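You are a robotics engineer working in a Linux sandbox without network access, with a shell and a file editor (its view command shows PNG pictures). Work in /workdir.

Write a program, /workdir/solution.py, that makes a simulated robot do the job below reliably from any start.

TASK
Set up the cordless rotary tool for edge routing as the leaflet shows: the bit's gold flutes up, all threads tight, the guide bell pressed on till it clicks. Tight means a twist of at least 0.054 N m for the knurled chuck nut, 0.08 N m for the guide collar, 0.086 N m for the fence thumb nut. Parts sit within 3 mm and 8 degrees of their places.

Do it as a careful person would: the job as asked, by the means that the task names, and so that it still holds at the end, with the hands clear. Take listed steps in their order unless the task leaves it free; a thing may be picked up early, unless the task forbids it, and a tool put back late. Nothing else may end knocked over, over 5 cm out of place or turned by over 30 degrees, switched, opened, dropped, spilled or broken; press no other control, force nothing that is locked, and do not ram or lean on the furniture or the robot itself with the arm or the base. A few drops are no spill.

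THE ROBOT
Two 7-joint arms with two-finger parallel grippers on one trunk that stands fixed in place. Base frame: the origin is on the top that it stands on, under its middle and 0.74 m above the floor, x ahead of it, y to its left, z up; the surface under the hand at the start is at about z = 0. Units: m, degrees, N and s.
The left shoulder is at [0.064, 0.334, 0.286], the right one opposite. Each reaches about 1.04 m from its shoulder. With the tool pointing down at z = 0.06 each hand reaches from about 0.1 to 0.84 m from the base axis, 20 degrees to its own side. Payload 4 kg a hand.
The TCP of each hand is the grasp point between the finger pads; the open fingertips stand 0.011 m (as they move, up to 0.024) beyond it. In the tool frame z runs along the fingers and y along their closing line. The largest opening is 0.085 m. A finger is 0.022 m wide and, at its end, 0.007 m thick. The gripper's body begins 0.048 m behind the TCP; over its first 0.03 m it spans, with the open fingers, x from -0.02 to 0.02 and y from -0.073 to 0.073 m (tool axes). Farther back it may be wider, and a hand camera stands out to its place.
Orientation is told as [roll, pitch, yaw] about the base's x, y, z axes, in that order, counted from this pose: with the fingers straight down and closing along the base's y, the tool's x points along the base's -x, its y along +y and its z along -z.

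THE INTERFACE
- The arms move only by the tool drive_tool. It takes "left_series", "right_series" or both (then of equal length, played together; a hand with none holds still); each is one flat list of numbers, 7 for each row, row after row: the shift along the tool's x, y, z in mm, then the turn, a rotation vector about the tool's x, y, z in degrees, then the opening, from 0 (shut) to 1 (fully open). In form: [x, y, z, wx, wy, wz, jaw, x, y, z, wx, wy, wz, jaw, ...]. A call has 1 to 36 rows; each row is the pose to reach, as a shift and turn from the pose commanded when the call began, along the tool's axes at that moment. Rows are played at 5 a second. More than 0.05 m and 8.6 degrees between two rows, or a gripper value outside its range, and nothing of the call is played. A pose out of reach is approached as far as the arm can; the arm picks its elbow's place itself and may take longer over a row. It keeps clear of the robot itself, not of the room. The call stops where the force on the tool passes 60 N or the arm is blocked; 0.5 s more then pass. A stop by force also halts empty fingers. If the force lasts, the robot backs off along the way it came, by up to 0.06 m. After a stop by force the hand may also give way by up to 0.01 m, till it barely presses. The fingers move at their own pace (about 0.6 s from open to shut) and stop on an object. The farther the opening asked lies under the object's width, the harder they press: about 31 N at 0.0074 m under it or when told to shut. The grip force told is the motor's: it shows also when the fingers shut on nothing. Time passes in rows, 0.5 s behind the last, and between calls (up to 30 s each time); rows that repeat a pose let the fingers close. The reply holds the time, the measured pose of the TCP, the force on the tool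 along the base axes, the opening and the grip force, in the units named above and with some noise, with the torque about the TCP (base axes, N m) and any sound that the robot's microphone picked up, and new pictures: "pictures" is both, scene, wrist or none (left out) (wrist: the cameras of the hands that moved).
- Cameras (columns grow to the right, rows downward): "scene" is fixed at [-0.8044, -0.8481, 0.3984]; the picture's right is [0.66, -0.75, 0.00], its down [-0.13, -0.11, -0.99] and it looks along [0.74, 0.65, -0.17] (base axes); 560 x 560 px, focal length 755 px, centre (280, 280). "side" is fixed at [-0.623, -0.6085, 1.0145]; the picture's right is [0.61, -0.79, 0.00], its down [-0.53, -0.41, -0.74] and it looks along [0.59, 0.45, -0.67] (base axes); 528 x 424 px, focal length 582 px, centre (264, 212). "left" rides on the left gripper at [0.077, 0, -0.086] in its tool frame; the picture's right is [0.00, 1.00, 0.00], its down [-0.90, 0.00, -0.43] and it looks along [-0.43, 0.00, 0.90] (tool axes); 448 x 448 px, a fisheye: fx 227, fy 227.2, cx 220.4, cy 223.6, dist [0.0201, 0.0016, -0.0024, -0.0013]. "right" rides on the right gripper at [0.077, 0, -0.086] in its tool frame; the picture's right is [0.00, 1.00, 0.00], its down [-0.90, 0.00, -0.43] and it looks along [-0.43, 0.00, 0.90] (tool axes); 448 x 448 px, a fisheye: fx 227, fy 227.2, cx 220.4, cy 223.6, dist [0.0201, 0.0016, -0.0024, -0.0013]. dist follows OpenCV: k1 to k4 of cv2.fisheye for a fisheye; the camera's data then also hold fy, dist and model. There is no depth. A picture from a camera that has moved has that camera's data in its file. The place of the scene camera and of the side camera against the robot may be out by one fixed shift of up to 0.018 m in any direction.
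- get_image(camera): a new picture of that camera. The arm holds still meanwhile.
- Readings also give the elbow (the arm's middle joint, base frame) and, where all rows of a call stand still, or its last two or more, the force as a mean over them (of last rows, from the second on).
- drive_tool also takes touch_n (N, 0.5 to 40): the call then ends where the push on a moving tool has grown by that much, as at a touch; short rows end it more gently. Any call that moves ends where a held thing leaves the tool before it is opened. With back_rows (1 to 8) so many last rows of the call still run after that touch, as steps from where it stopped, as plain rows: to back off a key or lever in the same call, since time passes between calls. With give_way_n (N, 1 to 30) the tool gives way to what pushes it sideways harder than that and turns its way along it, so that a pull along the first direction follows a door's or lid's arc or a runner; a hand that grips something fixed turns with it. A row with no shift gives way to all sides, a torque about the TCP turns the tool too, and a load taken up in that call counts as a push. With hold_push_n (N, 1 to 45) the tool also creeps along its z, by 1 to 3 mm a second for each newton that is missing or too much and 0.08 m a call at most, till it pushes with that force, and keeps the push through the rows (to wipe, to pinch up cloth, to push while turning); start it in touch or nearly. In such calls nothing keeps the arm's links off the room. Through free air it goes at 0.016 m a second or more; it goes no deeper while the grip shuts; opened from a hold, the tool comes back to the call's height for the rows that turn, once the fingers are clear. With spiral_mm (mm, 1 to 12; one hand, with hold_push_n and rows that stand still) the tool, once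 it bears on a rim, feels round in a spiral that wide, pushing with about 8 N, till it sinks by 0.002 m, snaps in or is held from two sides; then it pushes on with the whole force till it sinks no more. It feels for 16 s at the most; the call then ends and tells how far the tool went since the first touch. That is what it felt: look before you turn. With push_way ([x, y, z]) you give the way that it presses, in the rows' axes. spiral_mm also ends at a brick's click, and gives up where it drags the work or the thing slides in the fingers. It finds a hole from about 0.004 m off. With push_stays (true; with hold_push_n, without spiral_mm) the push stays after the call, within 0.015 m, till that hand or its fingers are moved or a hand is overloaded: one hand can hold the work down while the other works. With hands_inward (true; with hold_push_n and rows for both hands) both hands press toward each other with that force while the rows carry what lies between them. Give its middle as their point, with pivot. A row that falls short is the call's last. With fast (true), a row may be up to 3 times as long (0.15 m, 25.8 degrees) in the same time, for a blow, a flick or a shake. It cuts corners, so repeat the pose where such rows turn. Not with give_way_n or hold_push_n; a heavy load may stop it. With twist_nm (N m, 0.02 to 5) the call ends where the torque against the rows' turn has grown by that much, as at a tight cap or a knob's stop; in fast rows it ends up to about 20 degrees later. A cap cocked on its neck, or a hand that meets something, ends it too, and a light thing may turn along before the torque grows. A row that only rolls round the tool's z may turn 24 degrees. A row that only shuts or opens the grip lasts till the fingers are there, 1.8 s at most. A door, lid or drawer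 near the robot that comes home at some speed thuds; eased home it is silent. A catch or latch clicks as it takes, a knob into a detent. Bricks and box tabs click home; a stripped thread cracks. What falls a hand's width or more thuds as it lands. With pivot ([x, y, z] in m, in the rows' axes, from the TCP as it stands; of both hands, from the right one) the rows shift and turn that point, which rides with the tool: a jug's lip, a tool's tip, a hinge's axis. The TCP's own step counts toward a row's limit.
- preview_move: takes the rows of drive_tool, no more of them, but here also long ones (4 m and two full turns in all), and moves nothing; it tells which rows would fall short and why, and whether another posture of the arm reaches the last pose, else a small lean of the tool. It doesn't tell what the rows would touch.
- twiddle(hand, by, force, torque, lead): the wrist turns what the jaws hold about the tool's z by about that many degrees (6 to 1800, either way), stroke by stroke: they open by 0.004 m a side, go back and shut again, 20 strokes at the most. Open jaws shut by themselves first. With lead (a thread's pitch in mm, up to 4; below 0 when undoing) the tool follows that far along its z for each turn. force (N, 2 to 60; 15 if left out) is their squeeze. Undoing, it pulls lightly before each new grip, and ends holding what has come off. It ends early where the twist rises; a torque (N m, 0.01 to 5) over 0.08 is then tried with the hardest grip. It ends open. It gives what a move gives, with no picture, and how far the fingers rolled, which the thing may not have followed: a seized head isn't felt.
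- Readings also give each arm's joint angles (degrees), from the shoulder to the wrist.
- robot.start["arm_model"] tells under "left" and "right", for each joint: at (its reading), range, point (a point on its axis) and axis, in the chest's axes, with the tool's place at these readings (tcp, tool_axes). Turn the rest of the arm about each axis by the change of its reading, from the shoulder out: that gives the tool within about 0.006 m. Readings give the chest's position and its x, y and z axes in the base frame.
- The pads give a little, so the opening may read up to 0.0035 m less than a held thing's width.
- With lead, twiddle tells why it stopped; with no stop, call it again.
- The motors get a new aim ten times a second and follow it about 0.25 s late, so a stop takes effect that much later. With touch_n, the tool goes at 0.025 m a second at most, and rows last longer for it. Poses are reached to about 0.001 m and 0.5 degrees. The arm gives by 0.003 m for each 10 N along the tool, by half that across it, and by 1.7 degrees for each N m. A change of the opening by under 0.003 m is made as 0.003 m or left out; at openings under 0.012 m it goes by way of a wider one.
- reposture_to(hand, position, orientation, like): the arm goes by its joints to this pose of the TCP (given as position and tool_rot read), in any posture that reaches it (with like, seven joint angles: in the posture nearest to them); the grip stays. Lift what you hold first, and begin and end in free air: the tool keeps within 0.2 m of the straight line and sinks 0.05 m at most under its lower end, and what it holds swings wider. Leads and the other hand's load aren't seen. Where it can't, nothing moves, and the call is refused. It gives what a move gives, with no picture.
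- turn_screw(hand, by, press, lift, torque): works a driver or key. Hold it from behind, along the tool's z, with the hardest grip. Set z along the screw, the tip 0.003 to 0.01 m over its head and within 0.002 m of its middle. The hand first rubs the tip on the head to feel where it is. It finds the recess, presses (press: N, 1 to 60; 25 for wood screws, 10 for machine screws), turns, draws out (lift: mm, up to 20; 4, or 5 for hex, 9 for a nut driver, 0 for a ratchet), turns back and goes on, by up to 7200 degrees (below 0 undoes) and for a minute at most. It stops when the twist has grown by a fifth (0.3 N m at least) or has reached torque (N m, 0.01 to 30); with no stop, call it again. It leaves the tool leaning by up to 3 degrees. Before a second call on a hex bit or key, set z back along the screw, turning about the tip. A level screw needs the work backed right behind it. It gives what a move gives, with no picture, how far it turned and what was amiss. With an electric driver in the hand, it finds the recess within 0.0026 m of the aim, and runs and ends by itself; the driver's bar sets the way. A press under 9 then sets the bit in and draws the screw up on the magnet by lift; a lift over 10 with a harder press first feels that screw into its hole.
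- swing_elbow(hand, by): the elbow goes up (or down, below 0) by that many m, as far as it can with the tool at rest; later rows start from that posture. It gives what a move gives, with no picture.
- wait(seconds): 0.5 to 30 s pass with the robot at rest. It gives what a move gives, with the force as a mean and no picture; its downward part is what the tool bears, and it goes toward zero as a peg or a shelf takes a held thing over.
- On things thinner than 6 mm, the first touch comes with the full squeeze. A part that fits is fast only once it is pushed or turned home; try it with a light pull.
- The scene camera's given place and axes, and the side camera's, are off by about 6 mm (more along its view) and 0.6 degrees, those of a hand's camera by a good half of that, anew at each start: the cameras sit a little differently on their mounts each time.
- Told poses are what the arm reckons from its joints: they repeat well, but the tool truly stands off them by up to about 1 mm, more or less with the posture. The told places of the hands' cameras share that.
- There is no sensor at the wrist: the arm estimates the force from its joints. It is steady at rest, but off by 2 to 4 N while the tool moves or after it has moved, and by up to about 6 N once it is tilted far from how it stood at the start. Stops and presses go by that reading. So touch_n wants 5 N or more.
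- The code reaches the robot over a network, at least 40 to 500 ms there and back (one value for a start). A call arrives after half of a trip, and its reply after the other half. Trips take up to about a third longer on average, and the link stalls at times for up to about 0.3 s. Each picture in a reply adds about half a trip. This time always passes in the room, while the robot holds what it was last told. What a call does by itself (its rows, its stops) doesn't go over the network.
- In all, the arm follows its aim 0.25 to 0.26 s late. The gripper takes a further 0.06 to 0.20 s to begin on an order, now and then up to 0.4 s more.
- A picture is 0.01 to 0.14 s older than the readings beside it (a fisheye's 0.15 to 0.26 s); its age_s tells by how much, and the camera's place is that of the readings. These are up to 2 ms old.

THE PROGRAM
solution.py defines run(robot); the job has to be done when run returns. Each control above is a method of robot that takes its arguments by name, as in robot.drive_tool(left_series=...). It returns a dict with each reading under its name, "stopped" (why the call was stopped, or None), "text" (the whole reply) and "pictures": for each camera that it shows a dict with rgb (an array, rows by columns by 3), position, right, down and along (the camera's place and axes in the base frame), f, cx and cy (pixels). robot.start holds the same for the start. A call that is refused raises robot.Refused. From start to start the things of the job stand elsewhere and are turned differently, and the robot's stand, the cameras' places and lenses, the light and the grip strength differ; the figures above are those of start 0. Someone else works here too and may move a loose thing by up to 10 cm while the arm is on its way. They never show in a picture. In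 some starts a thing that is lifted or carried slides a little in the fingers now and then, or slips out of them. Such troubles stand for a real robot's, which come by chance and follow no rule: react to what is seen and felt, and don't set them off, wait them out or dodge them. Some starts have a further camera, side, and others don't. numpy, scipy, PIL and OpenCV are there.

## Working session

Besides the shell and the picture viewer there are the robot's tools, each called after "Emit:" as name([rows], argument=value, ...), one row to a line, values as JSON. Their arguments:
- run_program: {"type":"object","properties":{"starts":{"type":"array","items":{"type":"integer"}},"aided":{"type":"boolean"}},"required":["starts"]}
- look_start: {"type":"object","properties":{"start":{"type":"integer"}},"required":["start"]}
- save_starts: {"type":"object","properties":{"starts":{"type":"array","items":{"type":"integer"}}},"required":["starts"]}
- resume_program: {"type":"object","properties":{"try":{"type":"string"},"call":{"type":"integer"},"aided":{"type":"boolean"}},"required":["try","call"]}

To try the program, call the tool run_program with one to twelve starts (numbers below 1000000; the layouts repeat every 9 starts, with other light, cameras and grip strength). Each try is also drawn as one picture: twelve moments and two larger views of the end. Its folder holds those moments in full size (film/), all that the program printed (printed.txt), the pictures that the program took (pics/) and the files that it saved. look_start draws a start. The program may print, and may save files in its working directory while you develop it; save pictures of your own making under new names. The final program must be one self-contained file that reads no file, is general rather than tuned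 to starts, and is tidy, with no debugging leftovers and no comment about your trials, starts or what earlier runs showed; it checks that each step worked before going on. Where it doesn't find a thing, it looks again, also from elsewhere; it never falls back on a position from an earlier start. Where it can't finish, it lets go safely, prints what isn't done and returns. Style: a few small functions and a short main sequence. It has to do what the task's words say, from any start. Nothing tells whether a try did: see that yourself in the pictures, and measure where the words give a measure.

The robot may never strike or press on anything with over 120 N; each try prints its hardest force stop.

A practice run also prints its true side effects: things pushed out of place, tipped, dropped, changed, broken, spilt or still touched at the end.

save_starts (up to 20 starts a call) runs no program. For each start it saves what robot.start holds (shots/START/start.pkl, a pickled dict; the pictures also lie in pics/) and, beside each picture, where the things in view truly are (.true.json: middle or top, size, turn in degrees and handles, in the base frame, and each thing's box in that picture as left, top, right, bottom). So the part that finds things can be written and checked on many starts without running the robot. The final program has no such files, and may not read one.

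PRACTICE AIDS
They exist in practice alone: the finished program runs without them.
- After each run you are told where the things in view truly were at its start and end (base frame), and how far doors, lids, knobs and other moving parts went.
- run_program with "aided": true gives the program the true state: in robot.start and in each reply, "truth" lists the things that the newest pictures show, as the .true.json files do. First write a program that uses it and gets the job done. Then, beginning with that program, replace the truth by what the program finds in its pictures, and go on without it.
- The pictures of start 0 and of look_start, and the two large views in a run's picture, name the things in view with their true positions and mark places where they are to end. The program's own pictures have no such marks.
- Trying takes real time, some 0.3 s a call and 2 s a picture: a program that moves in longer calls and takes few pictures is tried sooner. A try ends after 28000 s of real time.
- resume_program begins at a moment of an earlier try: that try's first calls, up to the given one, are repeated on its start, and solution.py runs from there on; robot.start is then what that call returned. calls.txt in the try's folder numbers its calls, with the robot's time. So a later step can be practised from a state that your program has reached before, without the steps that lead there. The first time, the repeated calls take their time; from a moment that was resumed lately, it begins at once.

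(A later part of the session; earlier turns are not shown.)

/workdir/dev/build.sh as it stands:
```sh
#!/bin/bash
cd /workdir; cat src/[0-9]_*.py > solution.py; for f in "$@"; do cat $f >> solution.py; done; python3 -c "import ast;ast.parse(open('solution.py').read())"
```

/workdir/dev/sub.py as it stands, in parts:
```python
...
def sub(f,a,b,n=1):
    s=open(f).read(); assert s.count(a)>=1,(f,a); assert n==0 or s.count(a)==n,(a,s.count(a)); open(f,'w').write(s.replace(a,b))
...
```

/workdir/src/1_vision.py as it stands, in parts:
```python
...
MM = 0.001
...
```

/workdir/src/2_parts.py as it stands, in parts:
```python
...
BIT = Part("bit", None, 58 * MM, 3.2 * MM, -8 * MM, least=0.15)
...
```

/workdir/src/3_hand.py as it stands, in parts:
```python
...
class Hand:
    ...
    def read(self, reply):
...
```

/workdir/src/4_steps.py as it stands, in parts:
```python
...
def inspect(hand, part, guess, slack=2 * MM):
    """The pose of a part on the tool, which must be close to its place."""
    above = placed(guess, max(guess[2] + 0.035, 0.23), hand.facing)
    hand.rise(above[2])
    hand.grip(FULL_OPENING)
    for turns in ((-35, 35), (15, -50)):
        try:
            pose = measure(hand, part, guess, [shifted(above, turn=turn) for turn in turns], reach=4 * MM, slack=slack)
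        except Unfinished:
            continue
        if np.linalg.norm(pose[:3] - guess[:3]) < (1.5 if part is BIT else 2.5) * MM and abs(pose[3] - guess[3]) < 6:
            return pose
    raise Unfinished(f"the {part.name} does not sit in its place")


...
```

```bash
cd /workdir; sed -n 371,731p src/4_steps.py
```

```text
    seen = sight_held(view, part, pose) if part.turns and not part.solids else None
    if not (fits_grip(hand, part) and (seen is not None or shows_at(view, part, pose))):
        raise Unfinished(f"the {part.name} has slid in the fingers")
    if seen is not None and (part.tilt or np.linalg.norm(seen[:3] - pose[:3]) > 3.5 * MM or abs(seen[4]) > 2.5):
        hand.hold = hold_at(hand, part, seen, hand.hold.origin)


def close_on(hand, part, grip):
    """Shuts the fingers at a grip pose and returns the width that they hold."""
    hand.grip(part.jaw)
    hand.settle(grip)
    hand.grip(0)
    return hand.width


def take(hand, bench, part, pose, grip):
    """Closes the fingers on a part that the hand hovers over. Round one that lies, they press on the top meanwhile."""
    lying = part.tilt == 90
    hand.go(backed_off(grip, hand.aim[2]))
    hand.grip(part.jaw)
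    hand.go(backed_off(grip, max(pose[2] + 0.033, grip[2] + 0.012)))
    if not shows_at(hand.look(), part, pose):
        raise Unfinished(f"the {part.name} has been moved")
    bench.failed_grips.append(grip)
    if lying:
        hand.settle(shifted(grip, z=5 * MM))
    hand.ease(shifted(grip, z=-6 * MM) if lying else grip)
    if hand.position[2] > grip[2] + 3 * MM:
        raise Unfinished(f"something is in the way beside the {part.name}")
    if lying:
        hand.move(shifted(hand.aim, z=-4 * MM))
        hand.grip(0)
    else:
        width = close_on(hand, part, grip)
        if part is COLLET:  # its short head holds best by two flats, where the grip is narrowest
            if close_on(hand, part, grip_pose(part, pose, grip[3] + 22.5, grip[4])) > width:
                close_on(hand, part, grip)
    if not fits_grip(hand, part):
        hand.grip(part.jaw)
        raise Unfinished(f"the fingers missed the {part.name}")
    bench.failed_grips.pop()
    hand.hold = hold_at(hand, part, pose, np.r_[pose[:3], hand.aim[3], tilt_along(pose, hand.aim[3])])


def carry(hand, bench, above):
    """Carries the held part low across the top, and lifts it only beside the tool."""
    over = np.r_[above[:3], hand.aim[3:]]
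    for low in np.linspace(placed(over, z=hand.aim[2]), hand.aim, 25):
        route = [low, placed(low, z=above[2]), over, placed(over, heading=above[3]), above]
        if (apart(low, bench.shaft) > 0.08 + hand.hold.part.width
                and bench.clearance(hand, [hand.aim, *route[:2]], hand.width) > 8 * MM
                and hand.can_follow(route, hand.jaw)):
            return hand.follow(route)
    hand.travel(above)


def seating(hand, bench, part, goal):
    """The goal for the held part, with a heading that suits the hand; None if it has to be gripped anew first."""
    hold = hand.hold
    goal = placed(goal, goal[2] + hold.part.height - part.height, goal[3] if part.turns else hand.facing)
    if not hold.part.tilt:
        return goal if abs(hand.aim[4]) < 2 else None
    if not hold.frees_foot() or (part.turns and (hold.part.aside or hold.origin[4] < 0)):
        return None
    for turn in [0] if part.turns else sorted(range(-300, 301, 15), key=abs):
        path = [hold.hand_at(shifted(goal, z=rise, turn=turn)) for rise in (0.09, 0)]
        if (hand.can_turn_to(path[0][3]) and bench.clearance(hand, path) > 0.015
                and hand.can_follow([upright(path[0]), *path], hand.jaw)):
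            return shifted(goal, turn=turn)
    return None


def peck(hand, goal, height):
    """Lowers the held part from a height over a goal until it rests; returns how far short of the goal that is."""
    hand.go(placed(hand.aim, z=hand.hold.hand_at(goal)[2] + height))
    hand.settle(hand.hold.hand_at(shifted(goal, z=height)))
    hand.lower(height + 4 * MM)
    return held_pose(hand)[2] - goal[2]


def feel_into_place(hand, goal, entry):
    """Lowers the held part from entry above its goal until it rests there, feeling round where it catches."""
    height = entry + 4 * MM
    for x, y in np.multiply(PECKS, 1 + hand.hold.part.width / 0.04):
        short = peck(hand, shifted(goal, x, y), height)
        if short < max(1.8 * MM, 0.3 * min(entry, 0.02)):
            return True
        height = short + 3 * MM
    return False


def feel_into_collet(hand, goal, entry):
    """The bit may have slid or tipped unseen. If it stops short, it has to sink far below a touch of the rim."""
    height, rim = entry + 0.02, 0
    if peck(hand, goal, height) < 2.5 * MM:
        return True
    for x, y in [(0, 2.5 * MM), *np.multiply(PECKS, (2, 0.8))]:
        short = peck(hand, shifted(goal, x, y), height)
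        if short < rim - 0.8 * entry:
            return True
        rim = short if short > rim - 2 * MM else rim
        height = max(rim, entry) + 3 * MM
    return False


def seat(hand, bench, part, goal, entry):
    """Carries the held part over its goal and puts it in."""
    above = entry + (0.032 if part is BIT else 0.016) + (0.013 if hand.hold.part.tilt else 0)
    carry(hand, bench, hand.hold.hand_at(shifted(goal, z=above)))
    check_hold(hand)
    if not (feel_into_collet if part is BIT else feel_into_place)(hand, goal, entry):
        raise Unfinished(f"the {part.name} will not go in")


def let_go(hand):
    hand.grip(hand.width + 0.01)
    hand.hold = None


def stand_up(hand):
    """Lifts a leaning hand off what it has set down, and stands it upright."""
    if abs(hand.aim[4]) > 2:
        hand.go(shifted(hand.aim, z=0.08))
        hand.go(upright(hand.aim))


def put_back(hand):
    """Sets the held part down where it was, however it hangs in the fingers."""
    above = hand.hold.hand_at(shifted(hand.hold.origin, z=0.03))
    if apart(above, hand.aim) > 5 * MM:
        hand.travel(above)
    hand.settle(above)
    hand.lower(0.034)
    let_go(hand)


def free_spots(hand, bench, clutter):
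    """Places on the bare top for the held part, the barest and nearest first."""
    origin, width = hand.hold.origin, hand.hold.part.width
    patch, steps = np.linspace(-1, 1, 11) * (width / 2 + 0.022), np.arange(-0.2, 0.21, 0.02)

    def cost(place):
        on_the_way = [clutter.under(point, patch) for point in np.linspace(origin, place, 12)]
        return 10 * on_the_way[-1] + apart(place, origin) * (1 + (5 if origin[4] else 50) * np.mean(on_the_way))

    places = [placed(origin + [x, y, 0, 0, 0], z=0.05) for x, y in product(steps, steps)]
    return sorted((place for place in places if 0.29 < apart(place, hand.shoulder) < 0.68
                   and bench.distance(place[:3]) > 0.08 and clutter.under(place, patch) < 0.3), key=cost)


def ways_down(hand, spot_at):
    """Ways to set the held part down at a spot, standing if the hold allows it: its pose, and the hand's route."""
    hold, part = hand.hold, hand.hold.part
    tilt, back = 0 if hold.can_stand() else hold.origin[4], 180 * (hold.origin[4] < 0)
    headings = hand.ahead + np.arange(-150, 151, 20) if part.tilt else [hold.origin[3]]
    for heading in sorted(headings, key=lambda heading: abs(wrapped(heading + back - hand.facing))):
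        down = hold.hand_at(np.r_[spot_at[:2], part.lies if tilt else part.height, heading, tilt])
        down[2] = max(down[2], tip_depth(down[4]))
        above = placed(down, z=hand.aim[2])
        turning = [np.r_[above[:3], hand.aim[3:]], upright(placed(above, heading=hand.aim[3])), upright(above)]
        yield np.r_[spot_at[:2], part.lies if tilt else 0, heading + back, part.tilt if tilt else 0], [
            *(turning if part.tilt else []), above, down]


def plan_set_down(hand, bench, clutter):
    """A clear route that takes the held part to the bare top, where the next grip can take it upright."""
    part = hand.hold.part
    length, width = np.linspace(-1, 1, 11) * [[part.height if part.tilt else 0], [part.jaw / 2 + 0.01]]
    for tallest, spot_at in product((0.075, 0.037), free_spots(hand, bench, clutter)):
        for pose, route in ways_down(hand, spot_at):
            down = route[-1]
            if (clutter.under(pose, length, width) < 0.15 and crowding(hand, clutter, down, tallest) < 0.15
                    and bench.clearance(hand, [backed_off(down, 0.1), down], part.jaw) > 7 * MM
                    and bench.clearance(hand, [hand.aim, *route], hand.width) > 2 * MM
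                    and (not pose[4] or any(way_to(hand, bench, part, grip, 0.015)
                                            for grip in righting_grips(hand, bench, part, pose, clutter, 0.1)))
                    and hand.can_follow([*route, route[-2], upright(route[-2])], hand.jaw)):
                return route
    raise Unfinished(f"there is no room to set the {part.name} down")


def set_aside(hand, bench, clutter):
    """Takes the held part to a free place. A standing one, held only by a corner, goes just above the top."""
    *route, down = plan_set_down(hand, bench, clutter)
    hand.follow(route, stride=0.015)
    feel_hold(hand)
    hand.ease(shifted(down, z=-4 * MM))
    let_go(hand)
    stand_up(hand)


def draw_back(hand, bench, height):
    """Draws the hand back along its fingers, and stands it upright where there is room for that."""
    hand.rise(height, stride=0.015)
    if abs(hand.aim[4]) > 2 and bench.clearance(hand, [hand.aim, upright(hand.aim)], hand.width) > 4 * MM:
        hand.go(upright(hand.aim))


def pick(hand, bench, part, attempt):
    """Finds a part, standing or fallen, and lifts it. Returns the clutter round it."""
    draw_back(hand, bench, HOVER_Z)
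    hand.rise(0.12)
    hand.grip(FULL_OPENING)
    shape, pose, views = find_part(hand, bench, part, attempt)
    clutter = Clutter(survey(hand, SURVEYS[hand.side][0]) if shape.tilt else views, pose)
    grip, looks, route = plan_grip(hand, bench, shape, pose, clutter)
    hand.follow(route)
    if not shape.tilt:
        guess, pose = pose, measure(hand, part, pose, looks)
        grip = grip_pose(part, pose, grip[3] + part.turns * wrapped(pose[3] - guess[3]), grip[4])
    take(hand, bench, shape, pose, grip)
    if shape.tilt:
        hand.go(shifted(hand.aim, z=0.01), stride=0.003)
        hand.go(hover_over(shape, grip), stride=0.015)
        draw_back(hand, bench, 0)
    elif grip[4]:
        hand.go(shifted(hand.aim, z=5 * MM), stride=0.003)
    else:
        hand.go(shifted(hand.aim, z=0.03), stride=0.005)
        check_hold(hand)
    feel_hold(hand)
    return clutter


def bring(hand, bench, part, goal, entry):
    """Fetches a part, seats it at its goal and lets go. One that is held awkwardly is first set down in the open."""
    for attempt in range(12):
        try:
            clutter = pick(hand, bench, part, attempt)
            place = seating(hand, bench, part, goal)
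            if place is None:
                set_aside(hand, bench, clutter)
                continue
            seat(hand, bench, part, place, entry)
            let_go(hand)
            return stand_up(hand)
        except Unfinished as trouble:
            print(f"Trying again: {trouble}.")
            if hand.hold:
                put_back(hand)
    raise Unfinished(f"the {part.name} could not be put in its place")


# ---------------------------------------------------------------- the steps

def find_tool(hand):
    """Finds the tool in its stand and the rack of small parts."""
    surveys = [[(0.19, -0.08, TRAVEL_Z, 180), (0.19, 0.05, TRAVEL_Z, 180)]] + SURVEYS[hand.side]
    stand, _ = find_fixture(hand, STAND, surveys, -90, turn=45)
    rack, views = find_fixture(hand, RACK, SURVEYS[hand.side], stand[3], turn=90)
    leaflet, _ = spot(views, LEAFLET, np.r_[rack[0] + 0.06, rack[1], 0, 0, 27], 0.1, turn=15)
    shaft = calibrate(hand, SHAFT, placed(stand, z=SHAFT.height), SHAFT.height + 0.03)
    rack = fit_edges([view.remount(hand.mount) for view in views], RACK, rack, np.diag([MM, MM, MM, 1])[[0, 1, 3]])
    return Bench(shaft, rack, leaflet)


def drop_in(hand, bench, part, goal, entry, shown=None):
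    """Sets a part in its place, lets go, and returns its pose there."""
    bring(hand, bench, part, goal, entry)
    return inspect(hand, shown or part, goal)


def screw_on(hand, bench, part, goal, entry, travel, lead, torque, shown=None):
    """Sets a part on its thread and screws it down by travel to its goal, until a second try finds it tight too."""
    bring(hand, bench, part, shifted(goal, z=travel), entry)
    turned = 0
    for _ in range(8):
        hand.go(placed(goal, goal[2] + part.reach + max(travel - turned / 360 * lead * MM, 0), hand.aim[3]))
        rolled, tight = hand.twiddle(720, torque, lead)
        if tight and rolled < 15:
            return inspect(hand, shown or part, goal)
        turned += rolled
    raise Unfinished(f"the {part.name} does not come tight")


def press_on_bell(hand, bench, goal):
    """Sets the bell on the collar and presses its ring down with both fingertips until it clicks."""
    hand.sounds.clear()
    bring(hand, bench, BELL, shifted(goal, z=MM), 0.06)
    hand.rise(goal[2] + 0.03)
    hand.grip(0.041)
    hand.settle(shifted(goal, z=0.028))
    for _ in range(20):
        if re.search("snap|click", " ".join(hand.sounds)):
            bench.add(goal, (14, 0, 5), (43, 30, 20))
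            return inspect(hand, BELL, goal)
        if hand.push > 52:
            break
        hand.move(shifted(hand.aim, z=-2 * MM))
    raise Unfinished("the bell does not click")


def take_places(left, right):
    """Draws both hands back from the window, parks the left arm and readies the right."""
    left.move(np.r_[left.aim[0], 0.16, 0.42, left.aim[3]])
    right.move(np.r_[0.25, right.aim[1], 0.45, right.aim[3]])
    left.go([0.23, 0.16, 0.42, -130])
    left.make_ready()
    left.park()
    right.go(np.r_[0.25, right.aim[1], 0.45, right.aim[3]])
    right.make_ready()


def change_arms(left, right):
    right.rise(0.35)
    right.go([0.23, -0.16, 0.42, 130])
    right.park()
    left.go([0.06, 0.57, 0.42, 0])
    left.make_ready()


def assemble(left, right):
    """Does the leaflet's steps; yields each one's name before it begins."""
    yield "finding the tool"
    take_places(left, right)
    bench = find_tool(right)
    shaft = bench.shaft
    yield "collet"
    with bench.minding(bench.rack, (0, 0, 28), (0, 0, 28), 3):  # the bit stands there meanwhile
        collet = drop_in(right, bench, COLLET, shifted(shaft, z=8 * MM), entry=12 * MM)
    yield "bit"
    tip = drop_in(right, bench, BIT, placed(collet, shaft[2] + 45 * MM), entry=21 * MM)
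    yield "chuck nut"
    nut = screw_on(right, bench, CHUCK_NUT, placed((tip + shaft) / 2, shaft[2] + 13 * MM), entry=52 * MM,
                   travel=2.2 * MM, lead=0.8, torque=0.1, shown=CHUCK_TOP)
    yield "guide collar"
    screw_on(right, bench, COLLAR, placed(nut, shaft[2] + 7.5 * MM), entry=67 * MM,
             travel=3.5 * MM, lead=2, torque=0.15)
    yield "guide bell"
    change_arms(left, right)
    nut = calibrate(left, CHUCK_TOP, placed(nut, shaft[2] + 13 * MM), shaft[2] + 0.065)
    bell = press_on_bell(left, bench, shifted(nut, z=26.5 * MM))
    yield "fence"
    drop_in(left, bench, FENCE, shifted(bell, x=32 * MM, z=10 * MM), entry=19 * MM, shown=FENCE_TOP)
    for name, y in (("first thumb nut", 20 * MM), ("second thumb nut", -20 * MM)):
        yield name
        screw_on(left, bench, THUMB_NUT, shifted(bell, 45 * MM, y, 24 * MM), entry=6 * MM,
                 travel=3.6 * MM, lead=0.7, torque=0.15)


def withdraw(hand):
    """Sets down what the hand may still hold, and lifts it clear."""
    try:
        if hand.hold:
            put_back(hand)
        hand.rise(0.35)
    except (Unfinished, hand.robot.Refused) as trouble:
        print(f"The {hand.side} hand stays where it is: {trouble}.")


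def run(robot):
    left, right = Hand(robot, "left"), Hand(robot, "right")
    step = None
    try:
        for step in assemble(left, right):
            print(f"Step: {step}")
        print("Done: the tool is set up for edge routing.")
    except (Unfinished, robot.Refused) as trouble:
        print(f"Not done: {step}, and the steps after it ({trouble}).")
    for hand in (left, right):
        withdraw(hand)
```

```bash
cd /workdir; for f in log.py k.py exp.py res.py e1.py sub.py sum2.sh f.sh pecks.sh; do echo "--- $f"; cat dev/$f; done
```

```text
--- log.py


import pickle as _pk, time as _time
import builtins as _b
_LOG=open('log.txt','a',buffering=1)
def print(*a,**k):
    _b.print(*a,file=_LOG)
    if a and str(a[0]).startswith(('Done','Not done')): _b.print(*a)
np.set_printoptions(precision=2,suppress=True,linewidth=260)
def _mm(p): return None if p is None else np.array(p,float)*([1e3]*3+[1]*(len(p)-3))
_N=[0]; _TRUTH={}; _HANDS=[]; _BENCH=[None]
class _Robot:
    def __init__(s,r): s._r=r; s.start=r.start; s.Refused=r.Refused
    def __getattr__(s,n):
        f=getattr(s._r,n)
        def g(**k):
            _N[0]+=1; r=f(**k)
            if n=='get_image': _note(r)
            if n=='preview_move': s.preview=r['text']
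            return r
        return g
def _note(r):
    tr=r.get('truth')
    if not tr: return
    if isinstance(tr,dict): tr=tr.get('things',tr)
    held=[h for h in _HANDS if h.hold]
    for t in tr:
        c=np.array(t['centre']); key=t['name']; old=_TRUTH.setdefault(key,[])
        if held and held[0].hold.part.name in key and np.linalg.norm(c-held[0].position)<0.07:
            h=held[0]; print('    TRUE in hand',key,h.axes.T@(c-h.position)*1e3,'tilt',t['tilt'],'yaw',t['yaw']-h.aim[3],'w',h.width)
        elif not any(np.linalg.norm(c-o)<0.0012 for o in old):
            if old and not ('thumb' in key and len(old)==1): print('    TRUE moved',key,c*1e3,'yaw',t['yaw'],'tilt',t['tilt'])
            old.append(c)
_read=Hand.read
def _r(self,reply):
    _read(self,reply); self.reply=reply; self.q=reply[self.side+'_joint angles']; self.force=reply[self.side+'_contact_force']
    if self not in _HANDS: _HANDS.append(self)
    x=[l for l in reply['text'].split('\n') if l and not l.startswith(('left_','right_','chest','t:','left joints','right joints','truth'))]
    if x and hasattr(self,'aim'): print('    ! #%d t=%.0f'%(_N[0],reply['t']),self.side[0],_mm(self.position),self.force,'w',self.width,' | '.join(x).replace('the force on the tool changed by as much as was asked; the commanded pose now lies on the row\'s line, as far along as the tool got','touch')[:230])
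Hand.read=_r
def _wrap(owner,name,show):
    f=getattr(owner,name) if not isinstance(owner,dict) else owner[name]
    def g(*a,**k):
        r=f(*a,**k); show(r,*a,**k); return r
    if isinstance(owner,dict): owner[name]=g
    else: setattr(owner,name,g)
G=globals()
_wrap(G,'spot_standing',lambda r,v,p,*a,**k:print('    spot #%d'%_N[0],p.name,len(v),_mm(r[0]),'%.2f'%r[1]))
_wrap(G,'sight',lambda r,v,p,*a,**k:r is not None or print('    not sighted #%d'%_N[0],p.name))
_wrap(G,'sight_held',lambda r,v,p,g:print('    sight_held #%d'%_N[0],p.name,_mm(r),'expected',_mm(g)))
_wrap(G,'suspects',lambda r,v,p,a:print('    suspects #%d'%_N[0],p.name,[_mm(x) for x in r]))
_wrap(G,'sight_fallen',lambda r,v,p,a,*_:print('    sight_fallen #%d'%_N[0],p.name,_mm(a),r and (r[0].tilt,r[0].aside,_mm(r[1]))))
_wrap(G,'hold_at',lambda r,*a:print('    hold',r.part.name,r.part.tilt,r.point*1e3,'lean',r.lean))
_wrap(G,'seating',lambda r,h,*a:h.hold.part.tilt and print('    seating',_mm(r)))
_wrap(Hand,'ease',lambda r,h,p:print('  ease',_mm(p),_mm(h.position)))
_wrap(G,'cross_flutes',lambda r,v,g:print('    flutes',_mm(r),'guess',_mm(g)))
_wrap(Hand,'triangulate',lambda r,h,p,s,g,sl:print('  tri',p.name,_mm(r),'guess',_mm(g),'mount',h.mount[:3]*1e3,np.degrees(h.mount[3:]),'each',*[_mm(x[1]) for x in s[:2]]))
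_wrap(Hand,'settle',lambda r,h,pose:print('  settle #%d'%_N[0],_mm(pose),'miss',(h.position-pose[:3])*1e3,'q',np.round(h.q).astype(int)))
_wrap(Hand,'lower',lambda r,h,d:print('  lower',h.force,'top',_mm(held_pose(h)) if h.hold else ''))
_wrap(Hand,'move',lambda r,h,pose,*a,**k:r or print('  SHORT',_mm(pose),_mm(h.position),h.q))
_wrap(Hand,'can_follow',lambda r,h,path,jaw:r or print('    cannot follow',_mm(path[-1]),'z',[round(p[2],2) for p in path[:4]],h.robot.preview[28:130]))
_wrap(G,'plan_grip',lambda r,h,b,p,*a:print('  plan',p.name,_mm(r[0]),[float(l[3]) for l in r[1]]))
_wrap(G,'plan_set_down',lambda r,*a:print('  free place #%d'%_N[0],_mm(r[-1])))
_wrap(G,'shows_at',lambda r,v,p,pose:print('  shows #%d'%_N[0],p.name,r,_mm(pose),[h.width for h in _HANDS]))
_wrap(Hand,'twiddle',lambda r,h,*a:print('    q',np.round(h.q).astype(int)))
_wrap(G,'find_tool',lambda r,h:(_BENCH.__setitem__(0,r),print('  pegs',*r.pegs*1e3,r.rack[3])))
_wrap(Hand,'grip',lambda r,h,o:o or print('  shut',h.width,_mm(h.position),h.force))
def _peek(h,*a):
    h.robot.get_image(camera=h.side)
_free=plan_set_down
def plan_set_down(h,*a):
    _peek(h); return _free(h,*a)
def _save(name,*objs):
    _pk.dump([{k:v for k,v in o.__dict__.items() if k not in('robot','reply')} if isinstance(o,(Hand,Bench)) else o for o in objs],open(name+'.state','wb'))
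def _load(f,*objs):
    s=_pk.load(open(f,'rb'))
    for h,d in zip(objs,s): h.__dict__.update(d)
    return s[len(objs):]
_as=assemble
def assemble(l,r):
    for s in _as(l,r):
        print('== #%d t'%_N[0],max(l.reply['t'],r.reply['t']),'real',round(_time.time()-_T0))
        if _BENCH[0]: _save('s%d'%_N[0],l,r,_BENCH[0])
        yield s
_T0=_time.time()
_run=run
def run(robot):
    import traceback,resource
    try: _run(_Robot(robot))
    except Exception:
        t=traceback.format_exc(); print(t); _b.print('Traceback',t[-700:])
    print('maxrss MB',resource.getrusage(resource.RUSAGE_SELF).ru_maxrss//1024,'cpu',round(_time.process_time()))
--- k.py

SEED=1; LEGS=[0,0,0,1]
DROP={'collet':0.55,'bit':0.35,'chuck nut':0.5,'guide collar':0.2,'guide bell':0.6,'fence':0.1,'thumb nut':0.3}
--- exp.py

_RNG=[None]; _DONE={}
_carry=carry
def carry(h,bench,above):
    if _RNG[0] is None: _RNG[0]=np.random.default_rng(int(h.robot.start['pictures']['left']['rgb'].astype(np.int64).sum())+SEED)
    rng=_RNG[0]; part=h.hold.part; key=part.name+str(round(above[0],2)) if 'thumb' in part.name else part.name
    first=key not in _DONE; _DONE[key]=1
    if not first or part.tilt or rng.random()>DROP.get(part.name,0): return _carry(h,bench,above)
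    routes=[]
    h.follow=lambda r,*a:routes.append(r)
    _carry(h,bench,above); del h.follow
    route=routes[0]; k=rng.choice(LEGS); f=rng.uniform(0.15,1)*(0.6 if k==2 else 1)
    h.follow(route[:k]); nxt=with_lean(placed(route[k],heading=wrapped(route[k][3],h.ahead))); h.go(h.aim+f*(nxt-h.aim))
    print('DROP #%d'%_N[0],part.name,'leg',k,'from',_mm(held_pose(h)))
    h.grip(h.width+0.006)
    h.read(h.robot.wait(seconds=1))
    h.go(shifted(h.aim,z=0.03))
    h.grip(0)
    h.follow(route[k+(k==0):])
--- res.py

def resume_from(robot,state):
    left,right=Hand(robot,'left'),Hand(robot,'right'); old=Bench.__new__(Bench)
    now=[dict(h.__dict__) for h in (left,right)]
    _load(state,left,right,old)
    for h,d in zip((left,right),now):
        h.__dict__.update({k:v for k,v in d.items() if k not in('mount','mount_weight')}); h.jaw=h.width
    bench=Bench(old.shaft,old.rack,np.r_[0,0,0,0,27]); bench.boxes[2]=old.boxes[2]
    _BENCH[0]=bench
    return left,right,bench
--- e1.py

def _run(robot):
    import glob
    left,right,bench=resume_from(robot,sorted(glob.glob('/workdir/runs/046_start0/s1[01][0-9].state'))[0])
    h=right; goal=placed(bench.shaft,bench.shaft[2]+0.045,180)
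    home=np.r_[0.1551,0.1298,0.070,180]
    for tilt,slide in ((5,0),(-5,6),(2.5,11)):
        print('CASE',tilt,slide)
        h.grip(BIT.jaw); h.travel(shifted(home,z=0.04))
        mid=shifted(home,z=-0.016+slide*MM)
        g=np.r_[mid[:3]-tool_axes([0,0,0,180,tilt])@[0,0,0.008],180,tilt]
        h.go(backed_off(g,0.11)); h.settle(g); h.grip(0)
        h.go(shifted(h.aim,z=0.03),stride=0.005)
        h.hold=Hold(BIT,np.r_[home,0],np.r_[0,0,-0.008],0)
        h.go(upright(h.aim))
        try: seat(h,bench,BIT,goal,0.021)
        except Unfinished as e: print(e); break
        let_go(h)
        try: inspect(h,BIT,goal)
        except Unfinished as e: print(e); break
        h.go(shifted(goal,z=0.03)); h.grip(BIT.jaw); h.settle(shifted(goal,z=-0.008)); h.grip(0); h.go(shifted(goal,z=0.03),stride=0.005)
        h.travel(shifted(home,z=0.03)); h.settle(shifted(home,z=0.01)); h.lower(0.02); h.grip(BIT.jaw); h.rise(0.12)
    print('Done')
--- sub.py
P='/workdir/src/2_parts.py'; H='/workdir/src/3_hand.py'; S='/workdir/src/4_steps.py'; V='/workdir/src/1_vision.py'
def sub(f,a,b,n=1):
    s=open(f).read(); assert s.count(a)>=1,(f,a); assert n==0 or s.count(a)==n,(a,s.count(a)); open(f,'w').write(s.replace(a,b))
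def between(f,a,b,new):
    s=open(f).read(); i=s.index(a); j=s.index(b,i+1) if b else len(s); open(f,'w').write(s[:i]+new+s[j:])
--- sum2.sh
#!/bin/bash
# sum2.sh 046 [width]: trouble lines of each start
for d in /workdir/runs/$1_*; do echo "-- ${d##*/}"; grep "DROP\|Trying\|Done\|Not done\|Traceback\|Error\|leant\|passed its limit\|  hold .* \(90\|52\|78\) \|free place\|TRUE moved.*tilt [1-9][0-9]" $d/log.txt | /workdir/dev/f.sh 400 | sed -E 's/^ ?DROP #([0-9]+) (.*) leg (.) from.*/DROP#\1 \2 L\3/; s/Trying again: //; s/ TRUE moved [a-z ]+//; s/ yaw [-0-9.]+//; s/ hold [a-z ]+ ([0-9]+) .* lean ([-0-9]+).*/hold\1:\2/; s/ free place (#[0-9]+).*/aside\1/; s/the [a-z ]+ slipped out of the fingers./slip/; s/.*! (#[0-9]+).*(leant|passed its limit at [0-9]+).*/!\1 \2/' | uniq | tr '\n' ';' | cut -c1-${2:-600}; echo; done
--- f.sh
#!/bin/bash
sed -E 's/ +/ /g; s/array//g; s/\[ /[/g; s/stops so far: [0-9]+(, the hardest at [0-9]+ N)?//; s/\(the readings.*//; s/ q \[.*//; s/hardest press of base, trunk or arm so far: [0-9]+ N//; s/head pan, tilt: \[[^]]*\]//; s/\. / /g; s/\.\]/]/g' | grep -v "w [0-9.]*[ |]*$\|cannot follow\|^ tri\|^ shows\|: touch$" | cut -c1-${1:-150}
--- pecks.sh
#!/bin/bash
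grep -h "CASE\|  lower\|flutes\|TRUE\|^the\|Trace\|Trying" $1/log.txt | /workdir/dev/f.sh | sed -E 's/ lower .* top \[([-0-9.]+) +([-0-9.]+) +([-0-9.]+).*/(\1 \2 \3)/; s/([0-9]\.[0-9])[0-9]/\1/g' | tr '\n' ' ' | sed 's/CASE/\nCASE/g' | cut -c1-${2:-1500}
```

```bash
cd /workdir; cp -r src src_v6; python3 - <<'E'
exec(open('dev/sub.py').read())
sub(S,"np.linalg.norm(pose[:3] - guess[:3]) < (1.5 if part is BIT else 2.5) * MM and abs(pose[3] - guess[3]) < 6:","np.linalg.norm(pose[:3] - guess[:3]) < (3 if part is BIT else 2.5) * MM and abs(pose[3] - guess[3]) < 6:")
E
dev/build.sh dev/log.py dev/k.py dev/exp.py; df -h /workdir | tail -1
```

```text
/dev/vda        252G  3.6G   78G   5% /
```

Emit:
run_program(starts=[0,1,2,3,4,5,6,7,8], aided=true)

```text
start 0: the program ran to its end; ended at 1247 s after 838 calls; force stops 0; side effects: none; picture: runs/049_start0/film.png
truly, at the start (base frame, m): collet middle [0.155, 0.08, 0.023], turned -90.0 degrees; fluted trimming bit middle [0.155, 0.13, 0.041], turned -90.0 degrees; edge fence middle [0.3, -0.306, 0.009], turned -117.0 degrees; knurled chuck nut middle [0.166, 0.168, 0.023], turned -89.0 degrees; guide collar middle [0.065, 0.132, 0.017], turned -57.0 degrees; guide bell middle [0.162, -0.203, 0.036], turned -87.0 degrees; fence thumb nut middle [0.037, -0.115, 0.007], turned -107.0 degrees; fence thumb nut middle [0.08, -0.207, 0.007], turned -65.0 degrees; edge guide leaflet middle [0.311, 0.076, 0.133], turned -97.0 degrees; cordless rotary tool middle [0.125, -0.05, 0.087], turned -90.0 degrees; sander leaflet middle [0.339, -0.65, 0.133], turned -90.0 degrees
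truly, at the end (base frame, m): collet middle [0.125, -0.05, 0.165], turned 22.0 degrees; fluted trimming bit middle [0.193, 0.099, 0.008], turned -108.0 degrees; edge fence middle [0.3, -0.306, 0.009], turned -117.0 degrees; knurled chuck nut middle [0.166, 0.168, 0.023], turned -89.0 degrees; guide collar middle [0.065, 0.132, 0.017], turned -57.0 degrees; guide bell middle [0.162, -0.203, 0.036], turned -87.0 degrees; fence thumb nut middle [0.037, -0.115, 0.007], turned -107.0 degrees; fence thumb nut middle [0.08, -0.207, 0.007], turned -65.0 degrees; edge guide leaflet middle [0.314, 0.075, 0.133], turned -97.0 degrees; cordless rotary tool middle [0.125, -0.05, 0.087], turned -90.0 degrees; blue t-shirt middle [0.064, 0.567, 0.032], its own corners (two of the hem, then the upper outer ends) [[0.059, 0.646, 0.001], [0.068, 0.574, 0.001], [-0.034, 0.517, 0.001], [0.141, 0.622, 0.001]], the middle of its top edge [0.042, 0.483, 0.005], 20% lying open
Not done: bit, and the steps after it (the bit could not be put in its place).

start 1: the program ran to its end; ended at 370 s after 291 calls; force stops 0; side effects: none; picture: runs/049_start1/film.png
truly, at the start (base frame, m): collet middle [0.155, 0.08, 0.023], turned -90.0 degrees; fluted trimming bit middle [0.155, 0.13, 0.041], turned -90.0 degrees; edge fence middle [0.268, -0.243, 0.009], turned -59.0 degrees; knurled chuck nut middle [0.163, 0.188, 0.023], turned -95.0 degrees; guide collar middle [0.079, 0.12, 0.017], turned -119.0 degrees; guide bell middle [0.17, -0.224, 0.036], turned -68.0 degrees; fence thumb nut middle [0.081, -0.196, 0.007], turned -103.0 degrees; fence thumb nut middle [0.027, -0.14, 0.007], turned -103.0 degrees; edge guide leaflet middle [0.341, 0.105, 0.133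], turned -88.0 degrees; cordless rotary tool middle [0.125, -0.05, 0.087], turned -90.0 degrees; sander leaflet middle [0.339, -0.65, 0.133], turned -90.0 degrees
truly, at the end (base frame, m): collet middle [0.155, 0.08, 0.023], turned -90.0 degrees; fluted trimming bit middle [0.155, 0.13, 0.041], turned -90.0 degrees; edge fence middle [0.268, -0.243, 0.009], turned -59.0 degrees; knurled chuck nut middle [0.163, 0.188, 0.023], turned -95.0 degrees; guide collar middle [0.079, 0.12, 0.017], turned -119.0 degrees; guide bell middle [0.17, -0.224, 0.036], turned -68.0 degrees; fence thumb nut middle [0.081, -0.196, 0.007], turned -103.0 degrees; fence thumb nut middle [0.027, -0.14, 0.007], turned -103.0 degrees; cordless rotary tool middle [0.125, -0.05, 0.087], turned -90.0 degrees; edge guide leaflet middle [0.341, 0.105, 0.133], turned -88.0 degrees; blue t-shirt middle [0.064, 0.567, 0.032], its own corners (two of the hem, then the upper outer ends) [[0.059, 0.646, 0.001], [0.069, 0.574, 0.001], [-0.034, 0.517, 0.001], [0.141, 0.622, 0.001]], the middle of its top edge [0.042, 0.483, 0.005], 20% lying open
Not done: collet, and the steps after it (the collet could not be put in its place).

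start 2: the program ran to its end; ended at 1472 s after 770 calls; force stops 0; side effects: none; picture: runs/049_start2/film.png
truly, at the start (base frame, m): collet middle [0.155, 0.08, 0.023], turned -90.0 degrees; fluted trimming bit middle [0.155, 0.13, 0.041], turned -90.0 degrees; edge fence middle [0.26, -0.335, 0.009], turned -70.0 degrees; knurled chuck nut middle [0.153, 0.165, 0.023], turned -100.0 degrees; guide collar middle [0.029, 0.106, 0.017], turned -91.0 degrees; guide bell middle [0.272, -0.203, 0.036], turned -94.0 degrees; fence thumb nut middle [0.129, -0.213, 0.007], turned -98.0 degrees; fence thumb nut middle [-0.03, -0.251, 0.007], turned -72.0 degrees; edge guide leaflet middle [0.301, 0.15, 0.133], turned -93.0 degrees; sander leaflet middle [0.339, -0.65, 0.133], turned -90.0 degrees; cordless rotary tool middle [0.125, -0.05, 0.087], turned -90.0 degrees
truly, at the end (base frame, m): edge fence middle [0.125, -0.083, 0.215], turned -89.0 degrees; guide collar middle [0.125, -0.05, 0.158], turned -17.0 degrees; guide bell middle [0.125, -0.063, 0.189], turned -89.0 degrees; fence thumb nut middle [0.105, -0.095, 0.223], turned 139.0 degrees; fence thumb nut middle [0.145, -0.095, 0.223], turned -119.0 degrees; cordless rotary tool middle [0.125, -0.05, 0.087], turned -90.0 degrees; worn sanding sleeve middle [0.125, -0.74, 0.117], turned -90.0 degrees; edge guide leaflet middle [0.301, 0.15, 0.133], turned -93.0 degrees; new rubber drum middle [0.145, -0.91, 0.03], turned -90.0 degrees; sander leaflet middle [0.339, -0.65, 0.133], turned -90.0 degrees
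Done: the tool is set up for edge routing.

start 3: the program ran to its end; ended at 1436 s after 672 calls; force stops 0; side effects: none; picture: runs/049_start3/film.png
truly, at the start (base frame, m): collet middle [0.155, 0.08, 0.023], turned -90.0 degrees; fluted trimming bit middle [0.155, 0.13, 0.041], turned -90.0 degrees; edge fence middle [0.266, -0.3, 0.009], turned -76.0 degrees; knurled chuck nut middle [0.161, 0.157, 0.023], turned -94.0 degrees; guide collar middle [0.064, 0.118, 0.017], turned -86.0 degrees; guide bell middle [0.132, -0.179, 0.036], turned -94.0 degrees; fence thumb nut middle [0.058, -0.206, 0.007], turned -110.0 degrees; fence thumb nut middle [-0.011, -0.187, 0.007], turned -78.0 degrees; edge guide leaflet middle [0.295, 0.155, 0.133], turned -91.0 degrees; sander leaflet middle [0.339, -0.65, 0.133], turned -90.0 degrees; cordless rotary tool middle [0.125, -0.05, 0.087], turned -90.0 degrees; worn sanding sleeve middle [0.125, -0.74, 0.117], turned -90.0 degrees; scrap tray middle [0.115, -0.52, 0.015], turned -90.0 degrees
truly, at the end (base frame, m): edge fence middle [0.126, -0.082, 0.215], turned -89.0 degrees; guide collar middle [0.125, -0.05, 0.158], turned -25.0 degrees; guide bell middle [0.125, -0.064, 0.189], turned -89.0 degrees; fence thumb nut middle [0.106, -0.096, 0.223], turned 8.0 degrees; fence thumb nut middle [0.146, -0.095, 0.223], turned -82.0 degrees; cordless rotary tool middle [0.125, -0.05, 0.087], turned -89.0 degrees; worn sanding sleeve middle [0.125, -0.74, 0.117], turned -90.0 degrees; edge guide leaflet middle [0.295, 0.155, 0.133], turned -91.0 degrees; new rubber drum middle [0.145, -0.91, 0.03], turned -90.0 degrees; sander leaflet middle [0.339, -0.65, 0.133], turned -90.0 degrees
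Done: the tool is set up for edge routing.

start 4: the program ran to its end; ended at 2345 s after 1498 calls; force stops 0; side effects: eg nut on the floor; picture: runs/049_start4/film.png
truly, at the start (base frame, m): collet middle [0.155, 0.13, 0.023], turned -90.0 degrees; fluted trimming bit middle [0.155, 0.18, 0.041], turned -90.0 degrees; edge fence middle [0.256, -0.209, 0.009], turned -95.0 degrees; knurled chuck nut middle [0.141, 0.235, 0.023], turned -90.0 degrees; guide collar middle [0.034, 0.123, 0.017], turned -96.0 degrees; guide bell middle [0.15, -0.155, 0.036], turned -111.0 degrees; fence thumb nut middle [0.008, -0.13, 0.007], turned -104.0 degrees; fence thumb nut middle [0.014, -0.088, 0.007], turned -81.0 degrees; edge guide leaflet middle [0.333, 0.119, 0.133], turned -91.0 degrees; cordless rotary tool middle [0.125, 0.0, 0.087], turned -90.0 degrees; sander leaflet middle [0.339, -0.6, 0.133], turned -90.0 degrees
truly, at the end (base frame, m): fluted trimming bit middle [0.125, 0.0, 0.183], turned -105.0 degrees; edge fence middle [0.256, -0.209, 0.009], turned -95.0 degrees; knurled chuck nut middle [-2.049, 0.061, -0.733], turned -39.0 degrees; guide collar middle [0.034, 0.123, 0.017], turned -96.0 degrees; guide bell middle [0.15, -0.155, 0.036], turned -111.0 degrees; fence thumb nut middle [0.008, -0.13, 0.007], turned -104.0 degrees; fence thumb nut middle [-0.075, -0.101, 0.007], turned -77.0 degrees; blue t-shirt middle [0.064, 0.617, 0.032], its own corners (two of the hem, then the upper outer ends) [[0.059, 0.696, 0.001], [0.069, 0.624, 0.001], [-0.034, 0.567, 0.001], [0.141, 0.672, 0.001]], the middle of its top edge [0.042, 0.533, 0.005], 20% lying open; cordless rotary tool middle [0.125, 0.0, 0.087], turned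 -90.0 degrees
Not done: chuck nut, and the steps after it (the chuck nut could not be put in its place).

start 5: the program ran to its end; ended at 1311 s after 750 calls; force stops 0; side effects: none; picture: runs/049_start5/film.png
truly, at the start (base frame, m): collet middle [0.155, 0.08, 0.023], turned -90.0 degrees; fluted trimming bit middle [0.155, 0.13, 0.041], turned -90.0 degrees; edge fence middle [0.228, -0.331, 0.009], turned -72.0 degrees; knurled chuck nut middle [0.165, 0.177, 0.023], turned -88.0 degrees; guide collar middle [0.087, 0.149, 0.017], turned -114.0 degrees; guide bell middle [0.211, -0.179, 0.036], turned -99.0 degrees; fence thumb nut middle [0.012, -0.135, 0.007], turned -110.0 degrees; fence thumb nut middle [0.05, -0.111, 0.007], turned -95.0 degrees; edge guide leaflet middle [0.307, 0.139, 0.133], turned -85.0 degrees; cordless rotary tool middle [0.125, -0.05, 0.087], turned -90.0 degrees; sander leaflet middle [0.339, -0.65, 0.133], turned -90.0 degrees; scrap tray middle [0.115, -0.52, 0.015], turned -90.0 degrees
truly, at the end (base frame, m): fluted trimming bit middle [0.125, -0.05, 0.183], turned -62.0 degrees; edge fence middle [0.125, -0.082, 0.215], turned -90.0 degrees; knurled chuck nut middle [0.125, -0.05, 0.169], turned -71.0 degrees; guide collar middle [0.125, -0.05, 0.158], turned -114.0 degrees; guide bell middle [0.125, -0.064, 0.189], turned -90.0 degrees; fence thumb nut middle [0.145, -0.095, 0.223], turned -114.0 degrees; fence thumb nut middle [0.06, -0.051, 0.007], turned -102.0 degrees; cordless rotary tool middle [0.125, -0.05, 0.087], turned -89.0 degrees; worn sanding sleeve middle [0.125, -0.74, 0.117], turned -90.0 degrees; edge guide leaflet middle [0.307, 0.139, 0.133], turned -85.0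 degrees; new rubber drum middle [0.145, -0.91, 0.03], turned -90.0 degrees; sander leaflet middle [0.339, -0.65, 0.133], turned -90.0 degrees
Not done: second thumb nut, and the steps after it (the thumb nut could not be put in its place).

start 6: the program ran to its end; ended at 2876 s after 1781 calls; force stops 0; side effects: eg thumb0 on the floor; picture: runs/049_start6/film.png
truly, at the start (base frame, m): collet middle [0.155, 0.08, 0.023], turned -90.0 degrees; fluted trimming bit middle [0.155, 0.13, 0.041], turned -90.0 degrees; edge fence middle [0.16, -0.338, 0.009], turned -104.0 degrees; knurled chuck nut middle [0.164, 0.19, 0.023], turned -85.0 degrees; guide collar middle [0.01, 0.093, 0.017], turned -102.0 degrees; guide bell middle [0.227, -0.228, 0.036], turned -114.0 degrees; fence thumb nut middle [0.088, -0.151, 0.007], turned -123.0 degrees; fence thumb nut middle [-0.045, -0.201, 0.007], turned -107.0 degrees; edge guide leaflet middle [0.311, 0.096, 0.133], turned -86.0 degrees; sander leaflet middle [0.339, -0.65, 0.133], turned -90.0 degrees; scrap tray middle [0.115, -0.52, 0.015], turned -90.0 degrees; cordless rotary tool middle [0.125, -0.05, 0.087], turned -90.0 degrees
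truly, at the end (base frame, m): edge fence middle [0.125, -0.082, 0.215], turned -90.0 degrees; knurled chuck nut middle [0.125, -0.05, 0.169], turned 26.0 degrees; guide collar middle [0.125, -0.05, 0.158], turned -14.0 degrees; guide bell middle [0.125, -0.064, 0.189], turned -90.0 degrees; fence thumb nut middle [-0.792, 0.014, -0.733], turned 12.0 degrees; fence thumb nut middle [0.145, -0.095, 0.223], turned -145.0 degrees; cordless rotary tool middle [0.125, -0.05, 0.087], turned -90.0 degrees; worn sanding sleeve middle [0.125, -0.74, 0.117], turned -90.0 degrees; edge guide leaflet middle [0.311, 0.096, 0.133], turned -86.0 degrees; new rubber drum middle [0.145, -0.91, 0.03], turned -90.0 degrees; sander leaflet middle [0.339, -0.65, 0.133], turned -90.0 degrees
Not done: second thumb nut, and the steps after it (the thumb nut does not come tight).

start 7: the program ran to its end; ended at 1754 s after 769 calls; force stops 0; side effects: none; picture: runs/049_start7/film.png
truly, at the start (base frame, m): collet middle [0.155, 0.08, 0.023], turned -90.0 degrees; fluted trimming bit middle [0.155, 0.13, 0.041], turned -90.0 degrees; edge fence middle [0.29, -0.298, 0.009], turned -112.0 degrees; knurled chuck nut middle [0.164, 0.167, 0.023], turned -89.0 degrees; guide collar middle [0.091, 0.151, 0.017], turned -86.0 degrees; guide bell middle [0.173, -0.202, 0.036], turned -92.0 degrees; fence thumb nut middle [0.058, -0.183, 0.007], turned -91.0 degrees; fence thumb nut middle [0.024, -0.252, 0.007], turned -70.0 degrees; edge guide leaflet middle [0.313, 0.086, 0.133], turned -82.0 degrees; cordless rotary tool middle [0.125, -0.05, 0.087], turned -90.0 degrees; sander leaflet middle [0.339, -0.65, 0.133], turned -90.0 degrees; scrap tray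 middle [0.115, -0.52, 0.015], turned -90.0 degrees
truly, at the end (base frame, m): fluted trimming bit middle [0.125, -0.05, 0.183], turned -90.0 degrees; edge fence middle [0.29, -0.298, 0.009], turned -112.0 degrees; knurled chuck nut middle [0.125, -0.05, 0.169], turned 41.0 degrees; guide collar middle [0.125, -0.05, 0.158], turned -84.0 degrees; guide bell middle [0.147, -0.257, 0.026], turned -46.0 degrees; fence thumb nut middle [0.058, -0.183, 0.007], turned -91.0 degrees; fence thumb nut middle [0.024, -0.252, 0.007], turned -70.0 degrees; cordless rotary tool middle [0.125, -0.05, 0.087], turned -89.0 degrees; worn sanding sleeve middle [0.125, -0.74, 0.117], turned -90.0 degrees; edge guide leaflet middle [0.313, 0.086, 0.133], turned -82.0 degrees; new rubber drum middle [0.145, -0.91, 0.03], turned -90.0 degrees; sander leaflet middle [0.339, -0.65, 0.133], turned -90.0 degrees
Not done: guide bell, and the steps after it (the guide bell could not be put in its place).

start 8: the program ran to its end; ended at 1514 s after 929 calls; force stops 0; side effects: none; picture: runs/049_start8/film.png
truly, at the start (base frame, m): collet middle [0.155, 0.08, 0.023], turned -90.0 degrees; fluted trimming bit middle [0.155, 0.13, 0.041], turned -90.0 degrees; edge fence middle [0.28, -0.203, 0.009], turned -76.0 degrees; knurled chuck nut middle [0.148, 0.156, 0.023], turned -91.0 degrees; guide collar middle [0.055, 0.103, 0.017], turned -70.0 degrees; guide bell middle [0.178, -0.221, 0.036], turned -92.0 degrees; fence thumb nut middle [0.093, -0.186, 0.007], turned -108.0 degrees; fence thumb nut middle [-0.025, -0.122, 0.007], turned -112.0 degrees; edge guide leaflet middle [0.303, 0.159, 0.133], turned -96.0 degrees; cordless rotary tool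 middle [0.125, -0.05, 0.087], turned -90.0 degrees
truly, at the end (base frame, m): collet middle [0.125, -0.05, 0.165], turned 66.0 degrees; fluted trimming bit middle [0.107, 0.24, 0.002], turned -101.0 degrees; edge fence middle [0.28, -0.203, 0.009], turned -76.0 degrees; knurled chuck nut middle [0.148, 0.156, 0.023], turned -91.0 degrees; guide collar middle [0.055, 0.103, 0.017], turned -70.0 degrees; guide bell middle [0.178, -0.221, 0.036], turned -92.0 degrees; fence thumb nut middle [0.093, -0.186, 0.007], turned -108.0 degrees; fence thumb nut middle [-0.025, -0.122, 0.007], turned -112.0 degrees; cordless rotary tool middle [0.125, -0.05, 0.087], turned -90.0 degrees; blue t-shirt middle [0.064, 0.567, 0.032], its own corners (two of the hem, then the upper outer ends) [[0.059, 0.646, 0.001], [0.068, 0.574, 0.001], [-0.034, 0.517, 0.001], [0.141, 0.622, 0.001]], the middle of its top edge [0.042, 0.483, 0.005], 20% lying open; edge guide leaflet middle [0.303, 0.159, 0.133], turned -96.0 degrees
Not done: bit, and the steps after it (the bit could not be put in its place).
```

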